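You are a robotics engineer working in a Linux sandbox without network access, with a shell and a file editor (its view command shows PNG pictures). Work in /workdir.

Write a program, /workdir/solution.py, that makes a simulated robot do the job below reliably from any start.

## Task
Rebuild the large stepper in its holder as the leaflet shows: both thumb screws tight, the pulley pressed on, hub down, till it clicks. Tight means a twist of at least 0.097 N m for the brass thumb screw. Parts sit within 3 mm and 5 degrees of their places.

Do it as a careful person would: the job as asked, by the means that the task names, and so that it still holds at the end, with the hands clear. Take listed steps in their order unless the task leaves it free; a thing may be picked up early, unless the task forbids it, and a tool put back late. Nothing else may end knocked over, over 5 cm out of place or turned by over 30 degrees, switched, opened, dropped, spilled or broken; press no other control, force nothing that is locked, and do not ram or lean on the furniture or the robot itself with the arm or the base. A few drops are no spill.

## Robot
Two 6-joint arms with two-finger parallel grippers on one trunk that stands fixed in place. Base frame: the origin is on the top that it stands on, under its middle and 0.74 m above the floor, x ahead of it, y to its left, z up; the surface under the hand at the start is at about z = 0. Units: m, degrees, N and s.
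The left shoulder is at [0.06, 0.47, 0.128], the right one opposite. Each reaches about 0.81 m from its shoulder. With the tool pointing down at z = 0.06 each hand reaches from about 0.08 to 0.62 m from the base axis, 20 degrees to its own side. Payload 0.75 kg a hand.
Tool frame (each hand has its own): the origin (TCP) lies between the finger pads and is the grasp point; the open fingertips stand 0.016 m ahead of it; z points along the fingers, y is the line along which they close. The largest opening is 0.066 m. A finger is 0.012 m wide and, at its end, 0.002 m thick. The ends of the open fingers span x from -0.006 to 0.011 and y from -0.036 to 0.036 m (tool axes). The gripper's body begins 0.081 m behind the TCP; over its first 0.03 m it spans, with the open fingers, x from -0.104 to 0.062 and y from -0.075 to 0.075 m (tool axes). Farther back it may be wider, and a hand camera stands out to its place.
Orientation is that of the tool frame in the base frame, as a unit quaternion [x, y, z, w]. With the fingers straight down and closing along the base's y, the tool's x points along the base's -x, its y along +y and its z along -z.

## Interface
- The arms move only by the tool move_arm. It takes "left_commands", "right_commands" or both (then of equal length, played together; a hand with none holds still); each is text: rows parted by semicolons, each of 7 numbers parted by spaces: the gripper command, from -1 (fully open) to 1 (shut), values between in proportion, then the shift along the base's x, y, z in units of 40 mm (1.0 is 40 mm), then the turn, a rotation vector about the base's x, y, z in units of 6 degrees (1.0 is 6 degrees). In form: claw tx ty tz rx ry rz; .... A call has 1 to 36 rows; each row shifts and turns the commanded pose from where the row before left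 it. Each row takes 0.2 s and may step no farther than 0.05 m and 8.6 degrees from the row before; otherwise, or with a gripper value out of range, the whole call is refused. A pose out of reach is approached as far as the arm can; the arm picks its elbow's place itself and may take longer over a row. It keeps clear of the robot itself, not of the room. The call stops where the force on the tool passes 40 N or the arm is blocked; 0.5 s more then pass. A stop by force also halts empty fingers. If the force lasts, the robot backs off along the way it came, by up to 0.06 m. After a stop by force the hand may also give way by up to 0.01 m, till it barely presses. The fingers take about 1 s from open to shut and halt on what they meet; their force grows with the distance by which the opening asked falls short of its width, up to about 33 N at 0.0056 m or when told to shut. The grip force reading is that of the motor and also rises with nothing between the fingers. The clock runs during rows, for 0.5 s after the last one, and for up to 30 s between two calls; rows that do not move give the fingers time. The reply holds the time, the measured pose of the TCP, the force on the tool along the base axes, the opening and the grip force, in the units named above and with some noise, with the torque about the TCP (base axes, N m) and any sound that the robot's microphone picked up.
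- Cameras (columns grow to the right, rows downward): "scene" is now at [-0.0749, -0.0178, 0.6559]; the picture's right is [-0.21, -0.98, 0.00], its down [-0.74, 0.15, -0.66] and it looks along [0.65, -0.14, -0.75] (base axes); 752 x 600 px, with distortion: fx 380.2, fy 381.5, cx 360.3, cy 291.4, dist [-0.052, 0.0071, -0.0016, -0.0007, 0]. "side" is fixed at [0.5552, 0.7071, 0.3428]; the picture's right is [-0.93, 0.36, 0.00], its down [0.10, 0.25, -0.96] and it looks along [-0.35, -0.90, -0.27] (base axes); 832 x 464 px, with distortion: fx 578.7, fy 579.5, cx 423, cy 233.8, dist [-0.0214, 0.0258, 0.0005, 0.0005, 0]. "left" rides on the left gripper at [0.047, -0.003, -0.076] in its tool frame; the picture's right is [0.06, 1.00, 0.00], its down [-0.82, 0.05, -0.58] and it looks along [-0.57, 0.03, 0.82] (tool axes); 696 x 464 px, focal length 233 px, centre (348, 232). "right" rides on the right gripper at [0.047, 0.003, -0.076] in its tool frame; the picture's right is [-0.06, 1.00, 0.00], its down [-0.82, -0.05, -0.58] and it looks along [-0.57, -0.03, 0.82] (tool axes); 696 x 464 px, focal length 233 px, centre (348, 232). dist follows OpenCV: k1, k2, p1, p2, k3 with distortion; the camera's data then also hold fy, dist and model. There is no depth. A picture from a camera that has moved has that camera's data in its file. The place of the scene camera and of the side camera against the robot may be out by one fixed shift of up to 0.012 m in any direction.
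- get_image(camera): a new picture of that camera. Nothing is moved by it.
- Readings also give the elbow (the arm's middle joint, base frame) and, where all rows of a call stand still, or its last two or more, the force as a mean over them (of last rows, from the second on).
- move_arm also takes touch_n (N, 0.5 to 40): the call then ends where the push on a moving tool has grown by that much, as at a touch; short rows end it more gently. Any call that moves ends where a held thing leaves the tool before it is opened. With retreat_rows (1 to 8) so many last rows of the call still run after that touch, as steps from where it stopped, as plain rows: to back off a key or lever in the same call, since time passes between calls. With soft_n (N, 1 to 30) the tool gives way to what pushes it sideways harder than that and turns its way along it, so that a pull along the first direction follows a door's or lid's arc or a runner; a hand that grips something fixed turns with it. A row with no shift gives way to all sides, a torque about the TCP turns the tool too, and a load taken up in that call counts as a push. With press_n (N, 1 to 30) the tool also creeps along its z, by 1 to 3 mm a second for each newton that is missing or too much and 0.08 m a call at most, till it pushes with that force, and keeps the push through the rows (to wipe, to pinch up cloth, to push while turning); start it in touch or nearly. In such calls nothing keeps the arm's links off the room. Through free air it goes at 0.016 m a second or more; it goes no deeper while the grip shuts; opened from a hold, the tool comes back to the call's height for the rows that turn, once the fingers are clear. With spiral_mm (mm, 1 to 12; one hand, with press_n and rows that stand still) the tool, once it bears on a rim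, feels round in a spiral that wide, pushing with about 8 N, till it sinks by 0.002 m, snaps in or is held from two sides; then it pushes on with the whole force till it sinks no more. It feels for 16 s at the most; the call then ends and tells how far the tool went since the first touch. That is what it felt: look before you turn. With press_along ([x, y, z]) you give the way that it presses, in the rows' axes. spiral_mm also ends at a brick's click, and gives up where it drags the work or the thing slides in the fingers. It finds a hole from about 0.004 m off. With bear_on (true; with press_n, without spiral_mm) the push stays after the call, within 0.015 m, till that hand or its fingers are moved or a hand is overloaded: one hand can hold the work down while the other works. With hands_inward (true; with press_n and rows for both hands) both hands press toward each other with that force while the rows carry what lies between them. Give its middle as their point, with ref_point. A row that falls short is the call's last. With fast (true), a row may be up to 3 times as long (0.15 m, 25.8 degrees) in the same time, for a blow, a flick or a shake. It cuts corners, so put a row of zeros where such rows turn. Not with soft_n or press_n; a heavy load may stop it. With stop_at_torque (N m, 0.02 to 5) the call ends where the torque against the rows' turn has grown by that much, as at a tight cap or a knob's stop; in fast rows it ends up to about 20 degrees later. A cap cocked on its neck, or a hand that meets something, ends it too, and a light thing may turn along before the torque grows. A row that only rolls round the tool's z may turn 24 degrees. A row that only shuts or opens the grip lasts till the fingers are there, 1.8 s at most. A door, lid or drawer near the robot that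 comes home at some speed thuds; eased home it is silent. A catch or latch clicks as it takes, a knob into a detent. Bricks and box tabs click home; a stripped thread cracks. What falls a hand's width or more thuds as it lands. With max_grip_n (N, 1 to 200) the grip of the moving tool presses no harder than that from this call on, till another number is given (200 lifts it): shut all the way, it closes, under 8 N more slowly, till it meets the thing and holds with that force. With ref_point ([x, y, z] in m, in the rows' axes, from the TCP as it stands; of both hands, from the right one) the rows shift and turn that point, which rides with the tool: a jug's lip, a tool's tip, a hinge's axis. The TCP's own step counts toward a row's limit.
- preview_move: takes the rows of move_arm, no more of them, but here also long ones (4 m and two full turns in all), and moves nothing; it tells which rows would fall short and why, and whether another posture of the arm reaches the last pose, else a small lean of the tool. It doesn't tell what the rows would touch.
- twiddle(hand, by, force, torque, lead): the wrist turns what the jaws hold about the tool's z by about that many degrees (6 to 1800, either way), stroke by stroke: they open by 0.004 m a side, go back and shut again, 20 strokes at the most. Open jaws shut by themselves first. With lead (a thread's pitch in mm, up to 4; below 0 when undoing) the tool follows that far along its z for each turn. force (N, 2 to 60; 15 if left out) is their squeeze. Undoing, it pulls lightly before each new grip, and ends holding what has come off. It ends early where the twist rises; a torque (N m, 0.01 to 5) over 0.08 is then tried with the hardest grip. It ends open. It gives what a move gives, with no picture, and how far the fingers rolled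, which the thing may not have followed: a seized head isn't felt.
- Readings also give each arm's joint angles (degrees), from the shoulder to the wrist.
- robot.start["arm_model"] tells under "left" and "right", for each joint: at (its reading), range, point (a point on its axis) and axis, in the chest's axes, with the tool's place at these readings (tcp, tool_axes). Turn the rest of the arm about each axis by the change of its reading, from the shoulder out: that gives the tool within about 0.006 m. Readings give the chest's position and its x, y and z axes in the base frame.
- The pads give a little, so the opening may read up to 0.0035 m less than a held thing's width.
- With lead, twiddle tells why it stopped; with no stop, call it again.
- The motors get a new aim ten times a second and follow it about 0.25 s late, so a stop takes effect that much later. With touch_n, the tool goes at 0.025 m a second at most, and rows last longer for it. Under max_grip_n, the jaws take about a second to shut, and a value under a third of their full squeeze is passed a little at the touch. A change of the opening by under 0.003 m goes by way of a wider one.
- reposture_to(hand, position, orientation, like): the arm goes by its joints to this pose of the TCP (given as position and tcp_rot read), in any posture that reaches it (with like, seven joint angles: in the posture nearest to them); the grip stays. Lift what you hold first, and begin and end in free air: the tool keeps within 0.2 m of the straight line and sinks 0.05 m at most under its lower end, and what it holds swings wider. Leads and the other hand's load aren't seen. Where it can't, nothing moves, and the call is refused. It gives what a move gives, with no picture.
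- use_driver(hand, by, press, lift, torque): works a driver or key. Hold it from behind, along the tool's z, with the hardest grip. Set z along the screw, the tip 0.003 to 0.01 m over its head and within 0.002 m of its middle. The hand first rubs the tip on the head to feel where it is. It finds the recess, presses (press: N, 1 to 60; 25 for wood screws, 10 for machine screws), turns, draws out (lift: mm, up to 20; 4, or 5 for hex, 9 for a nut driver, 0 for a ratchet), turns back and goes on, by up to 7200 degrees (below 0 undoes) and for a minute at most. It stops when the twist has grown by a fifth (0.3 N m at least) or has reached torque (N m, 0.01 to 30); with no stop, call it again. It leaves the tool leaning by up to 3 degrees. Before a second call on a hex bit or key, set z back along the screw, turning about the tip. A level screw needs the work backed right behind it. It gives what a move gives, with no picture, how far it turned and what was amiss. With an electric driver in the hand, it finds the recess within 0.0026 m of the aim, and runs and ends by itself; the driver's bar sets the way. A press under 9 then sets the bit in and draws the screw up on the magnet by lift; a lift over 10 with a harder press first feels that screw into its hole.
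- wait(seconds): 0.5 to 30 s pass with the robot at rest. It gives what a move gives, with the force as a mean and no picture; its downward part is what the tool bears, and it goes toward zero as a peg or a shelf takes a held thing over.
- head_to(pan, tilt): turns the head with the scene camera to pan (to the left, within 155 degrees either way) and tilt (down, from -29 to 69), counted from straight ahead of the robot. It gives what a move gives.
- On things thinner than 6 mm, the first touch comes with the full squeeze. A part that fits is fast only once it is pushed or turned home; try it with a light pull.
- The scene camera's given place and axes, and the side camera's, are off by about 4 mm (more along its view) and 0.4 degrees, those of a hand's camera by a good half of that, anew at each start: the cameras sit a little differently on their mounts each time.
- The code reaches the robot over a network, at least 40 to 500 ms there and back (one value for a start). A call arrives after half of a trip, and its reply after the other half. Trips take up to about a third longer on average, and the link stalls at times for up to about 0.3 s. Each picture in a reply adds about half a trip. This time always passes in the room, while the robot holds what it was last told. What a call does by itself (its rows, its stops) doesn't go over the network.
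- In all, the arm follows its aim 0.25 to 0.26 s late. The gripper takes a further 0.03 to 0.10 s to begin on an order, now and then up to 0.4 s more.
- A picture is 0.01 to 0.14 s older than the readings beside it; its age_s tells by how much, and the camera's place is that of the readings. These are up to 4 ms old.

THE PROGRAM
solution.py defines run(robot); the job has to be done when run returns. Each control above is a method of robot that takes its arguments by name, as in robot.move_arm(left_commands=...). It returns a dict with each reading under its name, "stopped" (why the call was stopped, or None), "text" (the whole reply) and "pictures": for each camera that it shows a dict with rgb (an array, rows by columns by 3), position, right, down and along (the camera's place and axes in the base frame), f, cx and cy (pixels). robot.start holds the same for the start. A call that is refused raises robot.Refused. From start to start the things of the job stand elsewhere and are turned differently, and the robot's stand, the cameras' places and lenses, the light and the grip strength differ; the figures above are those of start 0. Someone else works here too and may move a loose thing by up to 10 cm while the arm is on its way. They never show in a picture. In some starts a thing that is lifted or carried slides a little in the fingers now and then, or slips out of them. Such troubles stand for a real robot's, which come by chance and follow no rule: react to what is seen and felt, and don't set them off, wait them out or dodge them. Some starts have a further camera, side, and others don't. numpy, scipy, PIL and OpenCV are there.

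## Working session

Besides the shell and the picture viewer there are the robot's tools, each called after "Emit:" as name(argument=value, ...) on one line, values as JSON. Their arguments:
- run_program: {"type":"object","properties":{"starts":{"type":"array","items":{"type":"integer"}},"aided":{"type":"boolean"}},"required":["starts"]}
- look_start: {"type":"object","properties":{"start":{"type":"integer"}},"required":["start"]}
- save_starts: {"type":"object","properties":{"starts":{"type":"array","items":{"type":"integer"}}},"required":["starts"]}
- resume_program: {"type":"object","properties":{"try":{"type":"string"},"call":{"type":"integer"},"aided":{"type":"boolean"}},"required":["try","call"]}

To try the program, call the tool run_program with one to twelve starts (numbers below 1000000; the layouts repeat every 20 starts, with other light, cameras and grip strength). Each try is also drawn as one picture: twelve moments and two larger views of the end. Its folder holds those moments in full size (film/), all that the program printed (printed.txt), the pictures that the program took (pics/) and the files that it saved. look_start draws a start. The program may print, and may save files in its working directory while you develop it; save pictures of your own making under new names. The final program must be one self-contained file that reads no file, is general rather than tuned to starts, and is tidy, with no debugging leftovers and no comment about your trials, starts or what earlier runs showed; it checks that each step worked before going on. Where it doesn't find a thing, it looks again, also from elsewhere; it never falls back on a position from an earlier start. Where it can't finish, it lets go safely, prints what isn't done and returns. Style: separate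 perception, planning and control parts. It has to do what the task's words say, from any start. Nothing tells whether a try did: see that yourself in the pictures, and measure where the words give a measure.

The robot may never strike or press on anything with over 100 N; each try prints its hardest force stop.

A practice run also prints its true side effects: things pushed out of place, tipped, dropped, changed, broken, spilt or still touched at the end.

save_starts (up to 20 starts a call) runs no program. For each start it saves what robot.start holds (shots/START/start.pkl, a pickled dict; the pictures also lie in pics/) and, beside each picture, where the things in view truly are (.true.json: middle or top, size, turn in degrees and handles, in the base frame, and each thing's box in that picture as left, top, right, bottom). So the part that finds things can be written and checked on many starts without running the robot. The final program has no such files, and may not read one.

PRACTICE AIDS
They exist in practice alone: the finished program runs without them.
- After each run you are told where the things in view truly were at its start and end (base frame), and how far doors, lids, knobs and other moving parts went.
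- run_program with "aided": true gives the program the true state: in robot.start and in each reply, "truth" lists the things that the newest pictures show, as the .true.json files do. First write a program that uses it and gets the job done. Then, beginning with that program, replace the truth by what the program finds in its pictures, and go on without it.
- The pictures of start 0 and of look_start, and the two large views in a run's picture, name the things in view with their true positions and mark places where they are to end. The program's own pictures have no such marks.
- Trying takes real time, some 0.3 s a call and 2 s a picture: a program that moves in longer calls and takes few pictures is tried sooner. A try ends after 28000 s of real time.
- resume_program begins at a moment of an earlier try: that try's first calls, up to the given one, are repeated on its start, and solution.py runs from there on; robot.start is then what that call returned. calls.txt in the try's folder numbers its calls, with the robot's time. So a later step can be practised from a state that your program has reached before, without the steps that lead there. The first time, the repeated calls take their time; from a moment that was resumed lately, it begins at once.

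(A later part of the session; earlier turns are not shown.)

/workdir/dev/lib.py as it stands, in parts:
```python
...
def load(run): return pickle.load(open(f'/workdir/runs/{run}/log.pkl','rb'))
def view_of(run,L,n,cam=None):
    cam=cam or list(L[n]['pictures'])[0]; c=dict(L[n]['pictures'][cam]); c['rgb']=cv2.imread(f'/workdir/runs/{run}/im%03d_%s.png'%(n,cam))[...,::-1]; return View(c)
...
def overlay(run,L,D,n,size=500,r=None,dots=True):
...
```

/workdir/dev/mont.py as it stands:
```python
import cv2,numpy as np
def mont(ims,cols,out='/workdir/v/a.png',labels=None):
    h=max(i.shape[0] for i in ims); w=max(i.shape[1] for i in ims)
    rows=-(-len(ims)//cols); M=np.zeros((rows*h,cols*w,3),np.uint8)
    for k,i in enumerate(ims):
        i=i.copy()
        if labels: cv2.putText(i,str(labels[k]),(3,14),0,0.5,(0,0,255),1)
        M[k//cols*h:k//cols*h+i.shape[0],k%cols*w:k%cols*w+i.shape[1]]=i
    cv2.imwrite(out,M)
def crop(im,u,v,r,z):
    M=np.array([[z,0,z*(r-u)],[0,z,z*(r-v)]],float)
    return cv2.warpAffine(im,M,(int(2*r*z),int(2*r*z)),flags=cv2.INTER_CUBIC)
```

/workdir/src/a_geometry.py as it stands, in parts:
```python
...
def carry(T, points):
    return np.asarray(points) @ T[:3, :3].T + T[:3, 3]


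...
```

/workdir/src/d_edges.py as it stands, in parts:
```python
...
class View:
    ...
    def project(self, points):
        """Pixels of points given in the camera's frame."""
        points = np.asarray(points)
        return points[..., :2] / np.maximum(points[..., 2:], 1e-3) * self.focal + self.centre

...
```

```bash
cd /workdir && for s in 15 2; do echo "=== $s"; awk '/PLAN thumb/{p=1} p' runs/011_start$s/trace.txt | grep "LOWER\|SETTLE\|TROUBLE\|TEXT\|twiddle\|== [tip][inr]" | cut -c1-330; done
```

```text
=== 15
[123  205] == inspect ['thumb screw']
[125  208] == pick ['thumb screw']
[142  234] LOWER thumb screw to [ 0.2 -0.1 59. ] got [ 1.8  2.5 60.9  0.9 -0.6  0. ]
[144  237] LOWER thumb screw to [ 0.   0.7 53. ] got [ 1.7  2.9 55.9  1.  -0.7 -0. ]
[146  240] LOWER thumb screw to [-0.4  0.9 43. ] got [ 1.4  2.8 45.5  0.8 -0.  -0. ]
[148  243] LOWER thumb screw to [-0.8  1.5 12.8] got [ 1.2  4.4 15.7  1.  -0.2  0. ]
[150  246] LOWER thumb screw to [-0.1  1.1  0.8] got [ 0.8  4.1  5.2  0.6  0.4 -0. ]
[154  250] SETTLE thumb screw [ 1.2  5.3  5.   2.1 -0.  -0. ]
[154  250] == install ['thumb screw']
[154  250] == inspect ['thumb screw']
[156  255] == pick ['thumb screw']
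[171  276] LOWER thumb screw to [ 0.2 -0.  59. ] got [ 0.9  0.2 62.5  0.3 -0.4  0. ]
[175  280] LOWER thumb screw to [-0.1  0.2 59. ] got [-0.7  0.8 62.5  0.  -0.1 -0. ]
[179  284] LOWER thumb screw to [ 0.1 -0.8 59. ] got [-0.2  0.  62.5 -0.1 -0.   0. ]
[183  288] LOWER thumb screw to [ 0.4  0.6 59. ] got [ 1.6  2.8 62.2 -0.  -0.1  0. ]
[185  290] LOWER thumb screw to [ 0.4 -0.1 52.9] got [ 1.5  3.  62.2  0.6 -0.4  0. ]
[187  293] LOWER thumb screw to [ 0.8 -0.3 42.9] got [ 2.9  2.6 47.9  0.9 -0.4 -0. ]
[195  300] LOWER thumb screw to [ 0.8 -0.3 42.9] got [ 2.6  2.8 44.6  1.5 -1.  -0. ]
[197  303] LOWER thumb screw to [ 0.9  0.4 12.7] got [ 3.2  2.7 13.6  1.1 -0.9  0. ]
[199  306] LOWER thumb screw to [1.  0.7 0.7] got [ 4.   3.6  5.2  1.2 -1.5 -0. ]
[203  310] SETTLE thumb screw [ 3.9  4.   5.7  2.  -1.9 -0. ]
[203  310] == tighten ['thumb screw']
[211  397] TEXT ['fingers rolled: 331.0', 'strokes: 6']
[211  397]  twiddle {'by': 1800, 'force': 15, 'torque': 0.12, 'lead': 0.8} [255.3  61.8 112. ] [-0.04  0.23  0.02] None 0.0644 [-63.13  20.33  84.43  -2.48  76.53 148.58]
[226  521] TEXT ['fingers rolled: 231.0', 'strokes: 5']
[226  521]  twiddle {'by': 1800, 'force': 15, 'torque': 0.12, 'lead': 0.8} [243.6  59.7 113.4] [-0.06  0.02 -0.04] the twist at the wrist rose to the torque asked for 0.066 [-64.7   19.83  84.94  -2.41  76.62  70.6 ]
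[235  546] TEXT ['fingers rolled: 31.0', 'strokes: 2']
[235  546]  twiddle {'by': 1800, 'force': 15, 'torque': 0.12, 'lead': 0.8} [246.2  61.1 109.8] [ 0.03  0.03 -0.02] the twist at the wrist rose to the torque asked for 0.0228 [-64.09  19.97  85.43  -2.64  75.89 -29.81]
[244  643] TEXT ['fingers rolled: 374.0', 'strokes: 5']
[244  643]  twiddle {'by': 1800, 'force': 15, 'torque': 0.12, 'lead': 0.8} [248.   60.9 105.3] [-0.08  0.01 -0.01] the twist at the wrist rose to the torque asked for 0.066 [-64.01  21.    84.74  -2.62  76.73 126.06]
[253  685] TEXT ['fingers rolled: 150.0', 'strokes: 2']
[253  685]  twiddle {'by': 1800, 'force': 15, 'torque': 0.12, 'lead': 0.8} [238.6  58.  110.8] [0.06 0.07 0.05] the grip shut on nothing 0.037 [-64.78  19.95  85.24  -3.5   76.2  -30.15]
[255  687] == tighten ['thumb screw']
[263  713] TEXT ['fingers rolled: 41.0', 'strokes: 2']
[263  713]  twiddle {'by': 1800, 'force': 15, 'torque': 0.12, 'lead': 0.8} [211.   10.1 111. ] [-0.04 -0.03 -0.09] the twist at the wrist rose to the torque asked for 0.0228 [ 71.54  31.12  66.94   2.77  82.49 -24.19]
[276  800] TEXT ['fingers rolled: 360.0', 'strokes: 7']
[276  800]  twiddle {'by': 1800, 'force': 15, 'torque': 0.12, 'lead': 0.8} [209.   11.6 114.1] [-0.02  0.    0.08] None 0.064 [ 72.05  32.15  64.57   2.14  85.27 111.97]
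[287  871] TEXT ['fingers rolled: 172.0', 'strokes: 5']
[287  871]  twiddle {'by': 1800, 'force': 15, 'torque': 0.12, 'lead': 0.8} [212.6   7.8 105.8] [-0.01  0.06  0.49] the twist at the wrist rose to the torque asked for 0.0647 [ 71.2   30.23  69.45   3.33  80.19 171.92]
[300  934] TEXT ['fingers rolled: 172.0', 'strokes: 5']
[300  934]  twiddle {'by': 1800, 'force': 15, 'torque': 0.12, 'lead': 0.8} [212.    6.7 112. ] [ 0.11 -0.05  0.51] the twist at the wrist rose to the torque asked for 0.0426 [ 71.21  30.71  67.45   3.32  83.05 171.89]
[313 1024] TEXT ['fingers rolled: 276.0', 'strokes: 5']
[313 1024]  twiddle {'by': 1800, 'force': 15, 'torque': 0.12, 'lead': 0.8} [213.3   4.2 100.3] [-0.08 -0.08  0.23] the grip shut on nothing 0.0145 [ 70.8   31.79  67.92   3.81  82.96 171.94]
[315 1026] == install ['pulley']
[316 1034] == inspect ['pulley']
[318 1038] == pick ['pulley']
[333 1060] LOWER pulley to [-0.   0.3 11.3] got [ 1.1 -2.  15.8 -1.  -0.7 -0. ]
[337 1065] LOWER pulley to [-0.1 -0.2 11.3] got [-0.1 -0.7 10.7  0.4 -0.4 -0. ]
[338 1068] TEXT ['heard: snap']
[339 1068] LOWER pulley to [-0.   0.1 -5. ] got [-0.4 -1.8 -2.1  0.  -0.3  0. ]
[339 1068] == press_home ['pulley']
[341 1070] LOWER pulley to [ -0.    0.3 -10. ] got [-0.1 -2.6 -2.   1.3 -0.5  0. ]
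[343 1072] LOWER pulley to [ -0.1   0.  -15. ] got [-0.3 -2.7 -1.9  0.  -0.7  0. ]
[345 1075] LOWER pulley to [ -0.    0.2 -20. ] got [-0.5 -4.  -2.6 -0.8 -0.6 -0. ]
[347 1078] LOWER pulley to [ -0.1   0.4 -25. ] got [-0.3 -4.3 -2.2 -0.3 -0.5 -0. ]
[349 1081] LOWER pulley to [ -0.    0.6 -30. ] got [-0.6 -8.   0.4  4.4 -0.8  0. ]
[350 1084] TEXT ['heard: pop']
[353 1087] TROUBLE the pulley isn't down on its seat
[357 1094] == install ['pulley']
[357 1094] == inspect ['pulley']
[359 1099] == pick ['pulley']
[366 1109] TEXT ['heard: snap']
[367 1111] TEXT ['heard: pop']
[374 1117] LOWER pulley to [-0.  -0.3 11.3] got [-0.1 -0.3  9.9  0.3 -0.1  0. ]
[375 1119] TEXT ['heard: snap']
[376 1119] LOWER pulley to [ 0.   0.1 -5. ] got [-0.2 -1.3 -1.7 -0.3 -0.1  0. ]
[376 1119] == press_home ['pulley']
[378 1121] LOWER pulley to [  0.1  -0.  -10. ] got [-0.2 -1.7 -1.7 -1.1  0.3 -0. ]
[380 1124] LOWER pulley to [ -0.1   0.1 -15. ] got [-0.1 -1.9 -1.3 -1.2  0.3  0. ]
[382 1126] LOWER pulley to [  0.   -0.1 -20. ] got [-0.2 -2.4 -2.6  1.1 -0.3  0. ]
[384 1129] LOWER pulley to [ -0.    0.5 -25. ] got [-0.2 -1.3 -1.7 -2.3  0.2  0. ]
[386 1132] LOWER pulley to [ -0.    0.1 -30. ] got [-0.2 -1.2 -1.4 -2.4  0.1 -0. ]
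[390 1137] SETTLE pulley [-0.1 -0.7 -1.  -1.8  0.9  0. ]
=== 2
[138  208] == inspect ['thumb screw']
[140  212] == pick ['thumb screw']
[161  239] LOWER thumb screw to [-0.2  0.1 59. ] got [-3.2 -0.  62.9  0.4  0.5  0. ]
[167  248] LOWER thumb screw to [-0.1  0.1 59. ] got [ 0.1  0.2 63.1 -0.  -0.7 -0. ]
[173  257] LOWER thumb screw to [ 0.2 -0.9 59. ] got [ 0.3 -0.5 61.5  0.9 -1.4 -0. ]
[175  260] LOWER thumb screw to [-0.   0.  52.7] got [-0.4  0.5 55.5 -0.  -0.9  0. ]
[177  264] LOWER thumb screw to [-0.2  0.2 42.7] got [-0.1 -0.6 45.3 -0.5 -0.2  0. ]
[179  270] LOWER thumb screw to [-0.4  0.2 12.6] got [-1.6 -1.1 16.  -0.9  0.5 -0. ]
[181  275] LOWER thumb screw to [-0.5 -0.3  0.6] got [-2.  -2.1  6.8 -1.1  0.4  0. ]
[185  280] SETTLE thumb screw [-2.  -2.5  6.1 -1.1  0.3 -0. ]
[185  280] == install ['thumb screw']
[185  280] == inspect ['thumb screw']
[187  285] == pick ['thumb screw']
[202  314] LOWER thumb screw to [-0.1 -0.  59. ] got [ -2.8 -14.5  55.8  -4.8   1.4  -0. ]
[204  318] LOWER thumb screw to [ 1.1 -1.5 42.9] got [-1.4 -8.3 45.3 -3.3  0.9  0. ]
[206  325] LOWER thumb screw to [ 0.5 -1.  12.7] got [-1.4 -8.3 18.6 -3.8  0.7  0. ]
[208  328] LOWER thumb screw to [ 0.7 -1.1  0.7] got [-1.7 -9.   7.2 -3.6  0.9  0. ]
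[212  332] SETTLE thumb screw [-1.3 -6.8  5.8 -3.4  0.7 -0. ]
[212  332] == tighten ['thumb screw']
[220  392] TEXT ['fingers rolled: 36.0', 'strokes: 1']
[220  392]  twiddle {'by': 1800, 'force': 15, 'torque': 0.12, 'lead': 0.8} [249.5  29.2 102.2] [-0.09 -0.06  0.  ] the grip shut on nothing 0.0153 [-66.9   26.82  76.4   -0.71  76.89 103.05]
[229  472] TEXT ['fingers rolled: 175.0', 'strokes: 3']
[229  472]  twiddle {'by': 1800, 'force': 15, 'torque': 0.12, 'lead': 0.8} [261.4  35.8 106.2] [ 0.15  0.04 -0.01] the grip shut on nothing 0.0377 [-65.65  26.4   76.34   0.54  77.51 171.98]
[238  535] TEXT ['fingers rolled: 26.0', 'strokes: 2']
[238  535]  twiddle {'by': 1800, 'force': 15, 'torque': 0.12, 'lead': 0.8} [249.3  32.  104.9] [-0.08  0.02  0.  ] the twist at the wrist rose to the torque asked for 0.066 [-66.91  26.61  76.24  -0.31  77.81  95.43]
[247  593] TEXT ['fingers rolled: 31.0', 'strokes: 2']
[247  593]  twiddle {'by': 1800, 'force': 15, 'torque': 0.12, 'lead': 0.8} [249.7  31.  104.1] [ 0.07 -0.02 -0.12] the twist at the wrist rose to the torque asked for 0.066 [-66.69  26.96  75.81  -0.85  78.06  98.9 ]
[256  650] TEXT ['fingers rolled: 150.0', 'strokes: 2']
[256  650]  twiddle {'by': 1800, 'force': 15, 'torque': 0.12, 'lead': 0.8} [249.9  33.  124.3] [-0.03 -0.09  0.  ] the force on the tool changed by as much as was asked; the commanded pose is now the measured one 0.0649 [-66.63  25.91  73.6   -0.53  81.11   2.84]
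[258  652] == tighten ['thumb screw']
[265  722] TEXT ['fingers rolled: 152.0', 'strokes: 3']
[265  722]  twiddle {'by': 1800, 'force': 15, 'torque': 0.12, 'lead': 0.8} [299.8  49.5 104.4] [-0.04 -0.15  0.08] the grip shut on nothing 0.0354 [-60.12  27.23  75.32  -1.24  77.22 175.18]
[276  786] TEXT ['fingers rolled: 31.0', 'strokes: 2']
[276  786]  twiddle {'by': 1800, 'force': 15, 'torque': 0.12, 'lead': 0.8} [312.5  60.4  97.3] [-0.11  0.04 -0.06] the twist at the wrist rose to the torque asked for 0.0656 [-58.99  27.11  76.92   0.56  75.78  97.56]
[287  827] TEXT ['fingers rolled: 153.0', 'strokes: 5']
[287  827]  twiddle {'by': 1800, 'force': 15, 'torque': 0.12, 'lead': 0.8} [305.5  58.7 110. ] [-0.06  0.13  0.01] the arm has no room for the strokes 0.0139 [-59.29  26.35  75.66  -0.51  78.35 175.07]
[298  856] TEXT ['fingers rolled: 13.0', 'strokes: 2']
[298  856]  twiddle {'by': 1800, 'force': 15, 'torque': 0.12, 'lead': 0.8} [306.5  59.6 110.1] [ 0.07  0.03 -0.07] the twist at the wrist rose to the torque asked for 0.0228 [-59.36  26.06  76.13  -0.17  77.43  38.54]
[307  891] TEXT ['fingers rolled: 31.0', 'strokes: 2']
[307  891]  twiddle {'by': 1800, 'force': 15, 'torque': 0.12, 'lead': 0.8} [308.7  55.9 112. ] [-0.1  -0.04 -0.06] the twist at the wrist rose to the torque asked for 0.0649 [-59.22  26.73  74.66  -0.18  77.98 -28.34]
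[309  893] == install ['pulley']
[310  897] == inspect ['pulley']
[312  901] == pick ['pulley']
[331  925] LOWER pulley to [-0.1 -0.2 11.3] got [-0.7 -0.5 10.8 -0.1  0.5  0. ]
[332  928] TEXT ['heard: snap']
[333  928] LOWER pulley to [-0.1  0.  -5. ] got [-0.  -1.1 -1.5  0.   0.7 -0. ]
[333  928] == press_home ['pulley']
[335  930] LOWER pulley to [ -0.1   0.4 -10. ] got [-0.7 -2.2 -1.4  1.1  0.2  0. ]
[337  932] LOWER pulley to [  0.   0. -15.] got [-0.8 -2.  -1.2  0.6  0.1  0. ]
[339  935] LOWER pulley to [ -0.1   0.7 -20. ] got [-0.9 -2.6 -1.3  0.9 -0.  -0. ]
[341  938] LOWER pulley to [ -0.    0.3 -25. ] got [-1.1 -6.2 -0.9  2.4 -0.4  0. ]
[343  942] LOWER pulley to [  0.2  -4.4 -30. ] got [-1.2 -8.5 -2.1  2.7  0.3  0. ]
[347  947] TROUBLE the pulley isn't down on its seat
[350  953] == install ['pulley']
[350  953] == inspect ['pulley']
[352  958] == pick ['pulley']
[360  969] TEXT ['heard: pop']
[367  976] LOWER pulley to [-0.1 -0.  11.3] got [-0.5 -0.1 11.3  0.   0.2  0. ]
[368  978] TEXT ['heard: snap']
[369  978] LOWER pulley to [ 0.4 -0.2 -5. ] got [-1.2  0.  -0.6  0.1  0.7 -0. ]
[369  978] == press_home ['pulley']
[371  980] LOWER pulley to [  0.  -0. -10.] got [-1.2  0.1 -0.8  0.3  0.4 -0. ]
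[373  982] LOWER pulley to [  0.3  -0.1 -15. ] got [-1.4  0.4 -0.9  0.4  0.6  0. ]
[375  985] LOWER pulley to [  0.2   0.1 -20. ] got [-1.1  0.5 -1.2  0.7  0.6  0. ]
[377  988] LOWER pulley to [  0.   -0.1 -25. ] got [-1.6  0.3 -2.6  0.9 -1.2 -0. ]
[379  992] LOWER pulley to [  0.1  -0.1 -30. ] got [-1.6  0.3 -1.9  0.8 -0.7 -0. ]
[383  996] TROUBLE the pulley isn't down on its seat
[386 1002] TROUBLE install pulley
```

```bash
cd /workdir && awk '/^\[(19[89]|20[0-4]) /' runs/011_start2/trace.txt | cut -c1-170; echo; awk '/^\[(13[6-9]|14[0-2]) /' runs/011_start15/trace.txt | cut -c1-170; python3 - <<'E'
import sys; sys.path.insert(0,'dev')
from lib import *
ims=[]
for run,ns in (('011_start2',(200,202,212)),('011_start15',(140,142,390))):
    L,D=load(run)
    for n in ns: ims.append(overlay(run,L,D,n,size=520))
mont(ims,3)
E
```

```text
[198  302]    r thumb screw   sup 0.61 vis  78 sur 0.6 ok  d[ 0.7 -0.1  0.3  0.   0.2  0. ] seat[-0.2 -0.4 84.7 -0.5  0.1  0. ]
[198  302]    r front end cap sup 0.90 vis  65 sur 1.0 ok  d[-0.1  0.1 -0.4  0.2  0.   0.4] seat[-0.   0.1 -0.2  0.4 -0.  -0. ]
[198  302]    r rotor         sup 0.64 vis  13 sur 1.3 BAD d[-0.   0.  -0.  -0.3  0.1  0. ] seat[ 0.1  0.   0.  -0.3  0.2 -0. ]
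[198  302]    r holder        sup 0.80 vis  17 sur 1.0 ok  d[ 0.2 -0.4 -0.1 -0.2 -0.1 -0.2]
[199  308]  move r pos [302.7  56.3 178. ] lag [ 0.11 -0.72  0.25 -0.13 -0.52  0.06] F [-0.4  1.4  2.4] open 13.3
[199  308]   miss r step 1 free 1 rad 0.3 tan 0.7 z 1.8 turn 0.12
[200  308]    r thumb screw   sup 0.66 vis  78 sur 1.2 ok  d[ 0.5  0.1  0.2  0.1 -0.1  0. ] seat[ 0.1 -0.6 71.5  0.1  0.5  0. ]
[200  308]    r front end cap sup 0.88 vis  69 sur 0.8 ok  d[ 0.2  0.2 -0.   0.1 -0.   0.1] seat[ 0.2  0.1  0.2  0.3 -0.1 -0.1]
[200  308]    r rotor         sup 0.66 vis  22 sur 1.2 ok  d[ 0.1  0.  -0.  -0.3  0.   0. ] seat[ 0.2  0.   0.  -0.3  0.1 -0. ]
[200  308]    r holder        sup 0.82 vis  20 sur 0.8 ok  d[ 0.  -0.2 -0.  -0.1 -0.  -0.2]
[201  314]  move r pos [302.5  57.1 166. ] lag [-0.29 -1.37  0.12  0.23 -0.29  0.16] F [1.9 5.1 1.9] open 13.3
[201  314]   miss r step 1 free 0 rad 0.7 tan 1.7 z 1.0 turn 0.27
[202  314]    r thumb screw   sup 0.75 vis  67 sur 1.0 ok  d[-13.1   3.3  -3.9   1.1   4.6   0. ] seat[ -2.8 -14.3  56.3  -4.8   1.4  -0. ]
[202  314]    r front end cap sup 0.81 vis  84 sur 1.1 ok  d[-0.1  0.3  0.6  0.   0.   0.2] seat[-0.1  0.3  0.8  0.2 -0.   0.1]
[202  314]    r rotor         sup 0.73 vis  32 sur 0.9 ok  d[-0.  -0.  -0.1 -0.2  0.   0. ] seat[ 0.1 -0.  -0.1 -0.3  0.1 -0. ]
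[202  314]    r holder        sup 0.89 vis  22 sur 0.4 ok  d[-0.   0.1  0.   0.  -0.  -0.1]
[202  314] LOWER thumb screw to [-0.1 -0.  59. ] got [ -2.8 -14.5  55.8  -4.8   1.4  -0. ]
[203  318]  move r pos [301.5  52.1 156.1] lag [-0.07 -0.61 -0.7   0.27  0.38  0.14] F [-3.3 -7.2 -1.6] open 13.3
[203  318]   miss r step 1 free 0 rad 2.4 tan -0.6 z 2.1 turn 0.73
[204  318]    r thumb screw   sup 0.70 vis  53 sur 1.9 ok  d[-2.4  0.5  0.6  0.5  2.5  0. ] seat[-2.7 -6.2 45.4 -3.4  1.  -0. ]
[204  318]    r thumb screw   sup 0.95 vis   8 sur 1.1 BAD d[ 0.8  0.2  0.2 -0.1  0.1 -0.3] seat[ 0.6  0.1  7.1  0.1 -0.1  0. ]
[204  318]    r front end cap sup 0.76 vis  97 sur 3.0 ok  d[ 0.1  1.1  0.1  0.1 -0.  -2.9] seat[ 0.1  1.   0.3  0.3 -0.1 -2.8]
[204  318]    r rotor         sup 0.68 vis  32 sur 0.3 ok  d[ 0.1 -0.1 -0.  -0.   0.  -0. ] seat[ 0.1 -0.1  0.  -0.2  0.1 -0. ]
[204  318]    r holder        sup 0.82 vis  30 sur 1.8 ok  d[ 0.1 -0.7  0.1 -0.3 -0.   0.1]
[204  318] LOWER thumb screw to [ 1.1 -1.5 42.9] got [-1.4 -8.3 45.3 -3.3  0.9  0. ]

[136  220]    r thumb screw   sup 0.82 vis  61 sur 0.3 ok  d[ 0.4 -1.3  0.  -0.9 -0.5 -0. ]
[136  220] == set_in ['thumb screw']
[137  226]  move r pos [244.6  59.1 186.5] lag [ 0.15 -1.92 -0.45  0.12 -0.01 -0.12] F [ 5.  11.3  1.9] open 13.5
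[137  226]   miss r step 2 free 1 rad -1.2 tan 1.0 z -3.2 turn 0.49
[138  226]    r thumb screw   sup 0.66 vis  60 sur 0.6 ok  d[-1.2  1.  -0.6  0.5  0.7 -0. ] seat[-0.1  0.6 79.4  0.3 -0.   0. ]
[138  226]    r front end cap sup 0.89 vis  89 sur 1.3 ok  d[ 0.7 -1.2 -0.8 -0.2 -0.2  0.3] seat[ 0.7 -1.2 -0.7 -0.1 -0.2 -0.2]
[138  226]    r rotor         sup 0.80 vis  23 sur 0.9 ok  d[ 0.2  0.2 -0.  -0.   0.   0. ] seat[ 0.1  0.2 -0.   0.  -0.4  0. ]
[138  226]    r holder        sup 0.80 vis  34 sur 1.1 ok  d[-0.5  0.1  0.   0.   0.2  0.2]
[139  229]  move r pos [244.4  58.6 179.9] lag [-0.2  -0.35 -0.19 -0.08 -0.18  0.05] F [0.7 1.  3.4] open 13.5
[139  229]   miss r step 1 free 1 rad -0.7 tan 1.3 z 2.9 turn 0.26
[140  229]    r thumb screw   sup 0.67 vis  59 sur 0.7 ok  d[-0.3  0.5 -0.2  0.2  0.1  0. ] seat[-0.1  0.4 72.1  0.3 -0.1  0. ]
[140  229]    r front end cap sup 0.86 vis  90 sur 0.6 ok  d[ 0.1 -0.2 -0.1  0.  -0.1  0.1] seat[ 0.1 -0.3 -0.1  0.  -0.1 -0.4]
[140  229]    r rotor         sup 0.79 vis  24 sur 0.6 ok  d[ 0.1  0.2 -0.   0.   0.   0. ] seat[ 0.   0.2 -0.   0.1 -0.4 -0. ]
[140  229]    r holder        sup 0.74 vis  37 sur 0.9 ok  d[-0.3  0.1  0.   0.1  0.1 -0.1]
[141  234]  move r pos [245.   59.5 168.9] lag [-0.2  -0.41 -0.18 -0.02  0.12 -0.05] F [0.3 3.8 3.4] open 13.5
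[141  234]   miss r step 1 free 0 rad 0.7 tan 1.0 z 2.8 turn 0.53
[142  234]    r thumb screw   sup 0.68 vis  58 sur 0.9 ok  d[-0.7  1.2 -0.3  0.6  0.4  0. ] seat[ 1.5  2.8 61.2  1.1 -0.6 -0. ]
[142  234]    r front end cap sup 0.78 vis  90 sur 0.8 ok  d[-0.2  0.1  0.3 -0.1 -0.   0.5] seat[-0.2 -0.1  0.3 -0.  -0.   0.1]
[142  234]    r rotor         sup 0.77 vis  24 sur 0.9 ok  d[ 0.2  0.2 -0.   0.   0.   0. ] seat[ 0.1  0.3 -0.   0.1 -0.4 -0. ]
[142  234]    r holder        sup 0.80 vis  37 sur 1.2 ok  d[-0.1  0.4  0.1  0.1  0.1 -0.2]
[142  234] LOWER thumb screw to [ 0.2 -0.1 59. ] got [ 1.8  2.5 60.9  0.9 -0.6  0. ]
```

View /workdir/v/a.png

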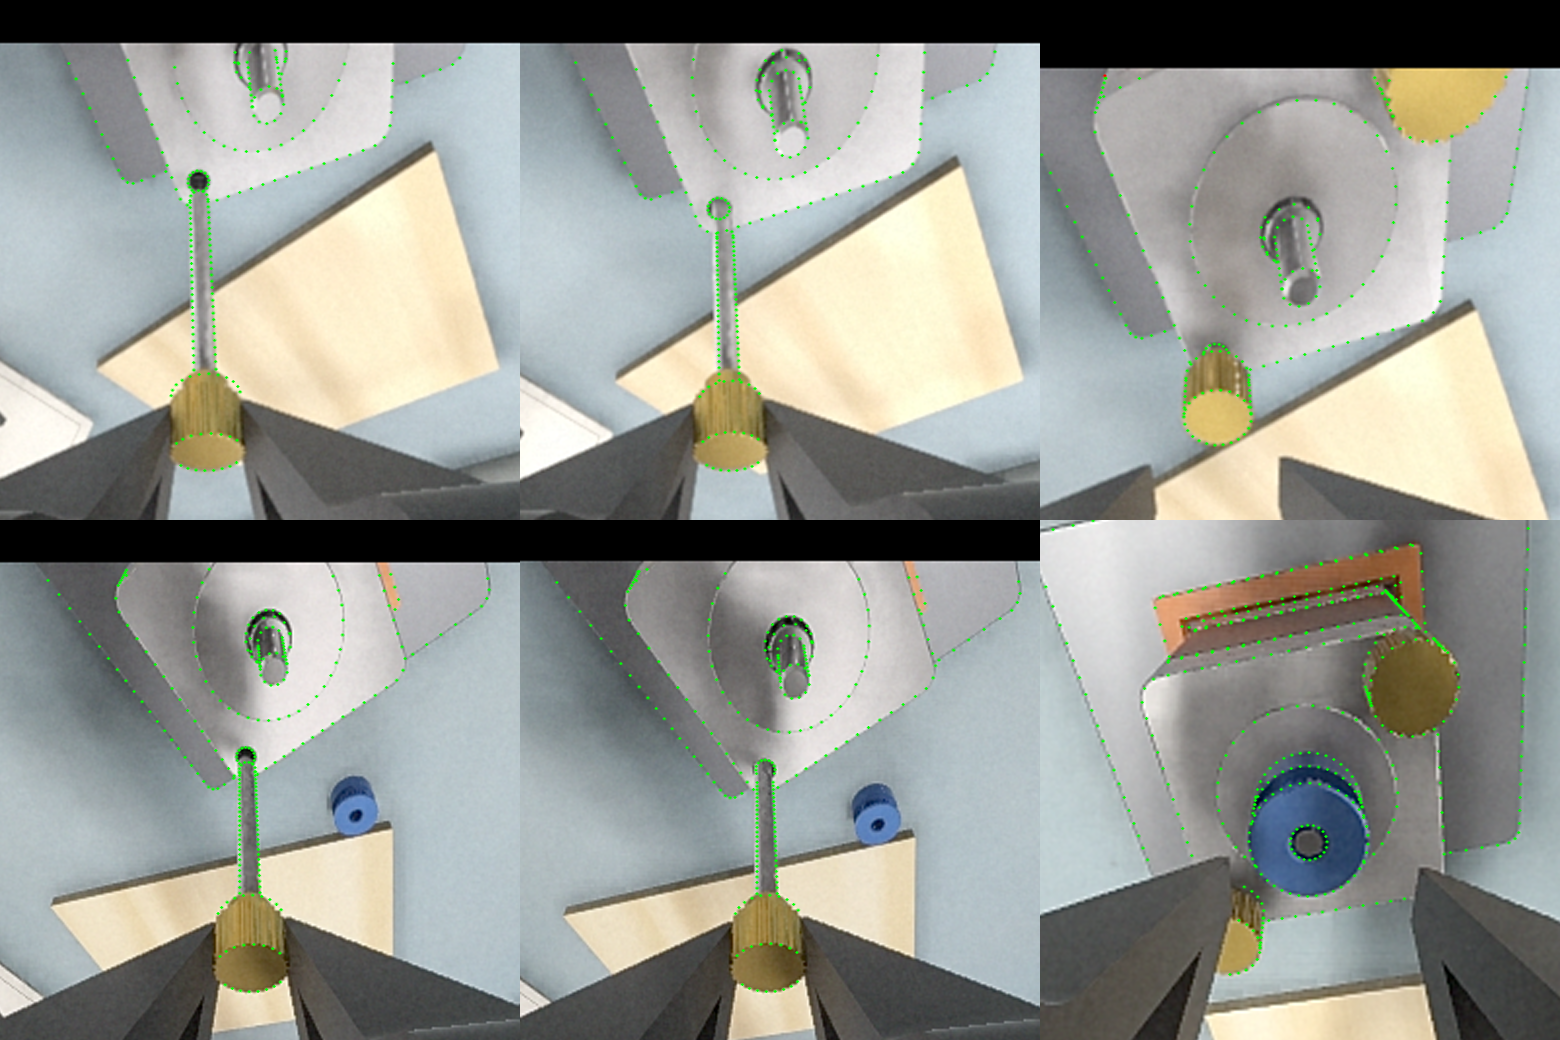

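```bash
cd /workdir && for s in 14 8 1 4; do echo "=== $s"; grep "TROUBLE" runs/011_start$s/trace.txt | head -3;  awk '/PLAN thumb/{p=1} p' runs/011_start$s/trace.txt | grep "LOWER\|SETTLE\|TROUBLE\|TEXT\|twiddle" | cut -c1-150 | head -22; done;  python3 - <<'E'
import sys; sys.path.insert(0,'dev')
from lib import *
ims=[]
for run in ('011_start2','011_start15','011_start8','011_start1'):
    L,D=load(run)
    ds=[d for d in D if d['kind']=='thumb screw' and d['sup']>.5]
    for d in (ds[2],ds[4]):
        v=view_of(run,L,d['n']); c=v.project(carry(d['T'],Z*.066)); ims.append(crop((255*(v.rgb[...,::-1]/255)**0.7).astype(np.uint8),*c,48,4))
mont(ims,4)
E
```

```text
=== 14
[191  273] TROUBLE the thumb screw isn't where it should be
[261  477] TROUBLE the thumb screw isn't where it should be
[264  484] TROUBLE install thumb screw
[143  207] LOWER thumb screw to [-0.   0.1 59. ] got [-1.3  0.3 62.9  0.1  0.5  0. ]
[149  212] LOWER thumb screw to [ 0.1 -0.1 59. ] got [-1.   0.3 62.5  0.1  0.7  0. ]
[151  214] LOWER thumb screw to [-0.1  0.  53.1] got [-2.7  0.8 62.4  0.2  1.3 -0. ]
[153  216] LOWER thumb screw to [ 0.1  0.  43.1] got [-7.5  2.2 61.9  0.1  1.4 -0. ]
[161  224] LOWER thumb screw to [-0.1  0.1 43.1] got [-8.1  2.4 61.7  0.3  1.2  0. ]
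[169  233] LOWER thumb screw to [-0.1 -0.6 43.1] got [ 4.6 -1.  65.2 -0.5 -4.3 -0. ]
[177  247] LOWER thumb screw to [ 0.4  0.6 43.1] got [-9.1  2.5 60.5  0.3  3.2 -0. ]
[185  262] LOWER thumb screw to [-0.8 -0.  43.1] got [-8.6  2.1 60.3  1.1  2.6  0. ]
[189  270] LOWER thumb screw to [-0.7 -0.1 13.1] got [-2.5  2.5 29.3  0.8  1.7 -0. ]
[191  273] TROUBLE the thumb screw isn't where it should be
[192  276] TEXT ["right hand out of reach, approached as far as the arm can: row 1 (row 1: the arm can't take that pose from this posture; short by 0.
[215  319] LOWER thumb screw to [-0.1  0.  59. ] got [ 1.9  0.1 60.1 -0.2 -0.8  0. ]
[217  324] LOWER thumb screw to [-2.9  2.6 53. ] got [ 3.3  3.9 59.9  0.1 -1.4 -0. ]
[219  329] LOWER thumb screw to [-3.   2.8 43. ] got [10.7 11.5 65.5  7.9 -9.2 -0. ]
[227  357] LOWER thumb screw to [-3.   2.7 43. ] got [ 4.4  8.2 59.1  1.3 -2.4  0. ]
[235  386] LOWER thumb screw to [-2.7  2.1 43. ] got [ 2.7  7.3 59.   1.  -1.   0. ]
[243  414] LOWER thumb screw to [-2.4  3.3 43. ] got [ 0.3  5.5 58.1 -2.7  2.  -0. ]
[251  443] LOWER thumb screw to [-3.4  2.4 43. ] got [ 2.1  8.7 60.4  1.8 -1.7  0. ]
[259  469] LOWER thumb screw to [-2.   2.5 43. ] got [-1.1  1.5 42.  -0.7 -0.3 -0. ]
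[261  477] TROUBLE the thumb screw isn't where it should be
[262  480] TEXT ["left hand out of reach, approached as far as the arm can: row 1 (row 1: the arm can't take that pose from this posture; short by 0.0
[264  484] TROUBLE install thumb screw
=== 8
[191  267] TROUBLE the thumb screw doesn't go in
[275  485] TROUBLE the thumb screw doesn't go in
[278  494] TROUBLE install thumb screw
[151  228] LOWER thumb screw to [ 0.3 -0.3 59. ] got [ 0.6  0.  61.1  0.1 -0.4 -0. ]
[153  230] LOWER thumb screw to [ 0.5 -0.4 53. ] got [ 1.3 -0.5 52.7 -0.  -0.6  0. ]
[155  232] LOWER thumb screw to [ 1.3 -1.5 43.1] got [ 0.8 -0.1 49.6  0.4 -0.9  0. ]
[161  238] LOWER thumb screw to [ 2.4 -2.6 43.1] got [ 2.4 -0.7 50.   0.1  0.2 -0. ]
[165  242] LOWER thumb screw to [ 2.6 -3.6 43.1] got [ 1.8 -0.3 50.   0.1 -0.2  0. ]
[169  246] LOWER thumb screw to [ 3.2 -2.6 43.1] got [ 1.1 -1.5 49.9  0.2 -0.4 -0. ]
[173  250] LOWER thumb screw to [ 2.1 -3.1 43.2] got [ 0.5 -1.1 49.9  0.1 -0.8 -0. ]
[181  257] LOWER thumb screw to [ 2.4 -2.2 43.2] got [ 1.1 -1.  49.   0.1  0.5 -0. ]
[185  261] LOWER thumb screw to [ 1.5 -1.  43.2] got [ 0.4 -0.9 49.4 -0.2  0.2  0. ]
[191  267] LOWER thumb screw to [ 1.3 -2.3 43.2] got [ 0.  -0.6 49.6 -0.1  0.3  0. ]
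[191  267] TROUBLE the thumb screw doesn't go in
[215  311] LOWER thumb screw to [-0.2  0.1 59. ] got [-0.1  0.7 61.3 -0.1  0.1 -0. ]
[217  317] LOWER thumb screw to [ 1.3 -1.3 53.2] got [ 2.1  0.9 61.4  1.  -1.  -0. ]
[219  324] LOWER thumb screw to [ 1.2 -1.4 43.2] got [ 6.   3.4 60.9  1.6 -1.4  0. ]
[227  346] LOWER thumb screw to [ 1.2 -1.3 43.2] got [ 6.6  3.8 60.6  1.1 -1.7 -0. ]
[235  369] LOWER thumb screw to [ 1.4 -2.  43.2] got [ 6.4  3.8 60.3  0.9 -1.6 -0. ]
[243  393] LOWER thumb screw to [ 1.9 -0.7 43.2] got [ 7.6  4.  60.   1.  -1.4  0. ]
[251  419] LOWER thumb screw to [ 0.6 -1.3 43.2] got [ 5.2  1.9 59.6  0.4 -1.  -0. ]
[259  442] LOWER thumb screw to [ 1.5 -1.2 43.2] got [ 6.6  2.5 59.   0.4 -0.9  0. ]
[267  463] LOWER thumb screw to [ 2.1  1.3 43.2] got [ 8.   4.1 59.3  0.6 -0.9 -0. ]
[275  485] LOWER thumb screw to [ 0.9  0.4 43.2] got [ 6.8  3.9 59.1  0.1 -1.5  0. ]
[275  485] TROUBLE the thumb screw doesn't go in
=== 1
[231  353] TROUBLE the thumb screw doesn't go in
[241  378] TROUBLE the thumb screw isn't where it was seen
[243  384] TROUBLE install thumb screw
[142  245] LOWER thumb screw to [ 0.3 -0.1 59. ] got [-0.7 -0.5 58.4  0.3  0.4 -0. ]
[144  247] LOWER thumb screw to [ 0.5 -0.4 53. ] got [-0.5 -0.4 50.3  0.1  0.7  0. ]
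[146  249] LOWER thumb screw to [ 0.4 -0.3 43. ] got [-1.   0.  41.7  0.1  0.5 -0. ]
[148  253] LOWER thumb screw to [ 0.2 -0.  12.9] got [-1.2 -1.2 16.1 -0.1  0.5 -0. ]
[150  255] LOWER thumb screw to [0.1 0.  0.9] got [-1.4 -0.2  8.1  0.1  0.9  0. ]
[154  261] SETTLE thumb screw [-0.2  0.1  7.4  0.1  0.7 -0. ]
[171  288] LOWER thumb screw to [ 0.1 -0.  59. ] got [ 1.1 -1.2 62.3 -0.1 -0.   0. ]
[173  290] LOWER thumb screw to [-0.2  0.1 53. ] got [ 1.5 -1.4 62.1 -0.3 -0.4  0. ]
[175  293] LOWER thumb screw to [-0.2  0.1 43. ] got [ 4.5 -2.3 61.8 -1.  -1.3 -0. ]
[183  302] LOWER thumb screw to [-0.1  0.  43. ] got [ 5.1 -2.1 61.4 -1.4 -1.4 -0. ]
[191  310] LOWER thumb screw to [ 0.  -0.7 43. ] got [ 6.2 -2.4 61.4 -0.9 -2.1  0. ]
[199  319] LOWER thumb screw to [ 0.2  0.7 43. ] got [ 5.2 -1.8 61.2 -0.3 -1.6  0. ]
[207  329] LOWER thumb screw to [-0.7  0.  43. ] got [ 3.8 -1.3 61.1 -0.6 -2.1  0. ]
[215  337] LOWER thumb screw to [ 0.6 -0.2 43. ] got [ 5.7 -1.9 60.8 -0.4 -1.7 -0. ]
[223  345] LOWER thumb screw to [-0.2  0.8 43. ] got [ 4.4 -1.7 60.7 -0.3 -2.2 -0. ]
[231  353] LOWER thumb screw to [-0.3 -0.5 43. ] got [ 4.7 -1.9 60.4 -0.6 -1.8 -0. ]
[231  353] TROUBLE the thumb screw doesn't go in
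[233  357] TEXT ['heard: thud']
[241  378] TROUBLE the thumb screw isn't where it was seen
[243  384] TROUBLE install thumb screw
=== 4
[126  255] TROUBLE the rotor isn't down on its seat
[265  494] TROUBLE the thumb screw isn't where it should be
[275  508] TROUBLE the thumb screw isn't where it should be
[217  406] LOWER thumb screw to [-0.3  0.1 59. ] got [-1.   0.3 59.2 -0.3  0.4 -0. ]
[219  411] LOWER thumb screw to [-0.1 -0.2 53. ] got [-0.8 -0.  54.4 -0.4  0.4 -0. ]
[221  417] LOWER thumb screw to [-0.2  0.1 43. ] got [-1.5 -0.5 42.1 -0.6  0.7 -0. ]
[223  424] LOWER thumb screw to [-2.7  2.2 13.1] got [ 4.   1.9 12.8  1.1 -1.9  0. ]
[225  429] LOWER thumb screw to [ 1.5 -1.4  1.1] got [-9.6 -2.8  3.4 -2.   2.1  0. ]
[229  436] SETTLE thumb screw [-9.2 -0.8  3.2 -0.7  2.4  0. ]
[248  464] LOWER thumb screw to [-0.   0.1 59. ] got [-0.2  0.6 58.7 -0.2  0.1  0. ]
[250  466] LOWER thumb screw to [ 0.1  0.3 53. ] got [-0.8  1.1 53.6 -0.   0.3 -0. ]
[252  468] LOWER thumb screw to [ 0.2  0.  43. ] got [ 0.1  0.5 42.7  0.1 -0.2  0. ]
[254  472] LOWER thumb screw to [ 0.3  0.  13.1] got [-10.3   5.3  10.1   1.2   3.2   0. ]
[256  476] LOWER thumb screw to [-2.1  2.1  1.1] got [-8.8  6.9  8.2  2.1  3.   0. ]
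[260  483] SETTLE thumb screw [-5.6  4.6  6.6  2.2  2.7  0. ]
[265  494] TROUBLE the thumb screw isn't where it should be
[275  508] TROUBLE the thumb screw isn't where it should be
[278  514] TROUBLE tighten thumb screw
```

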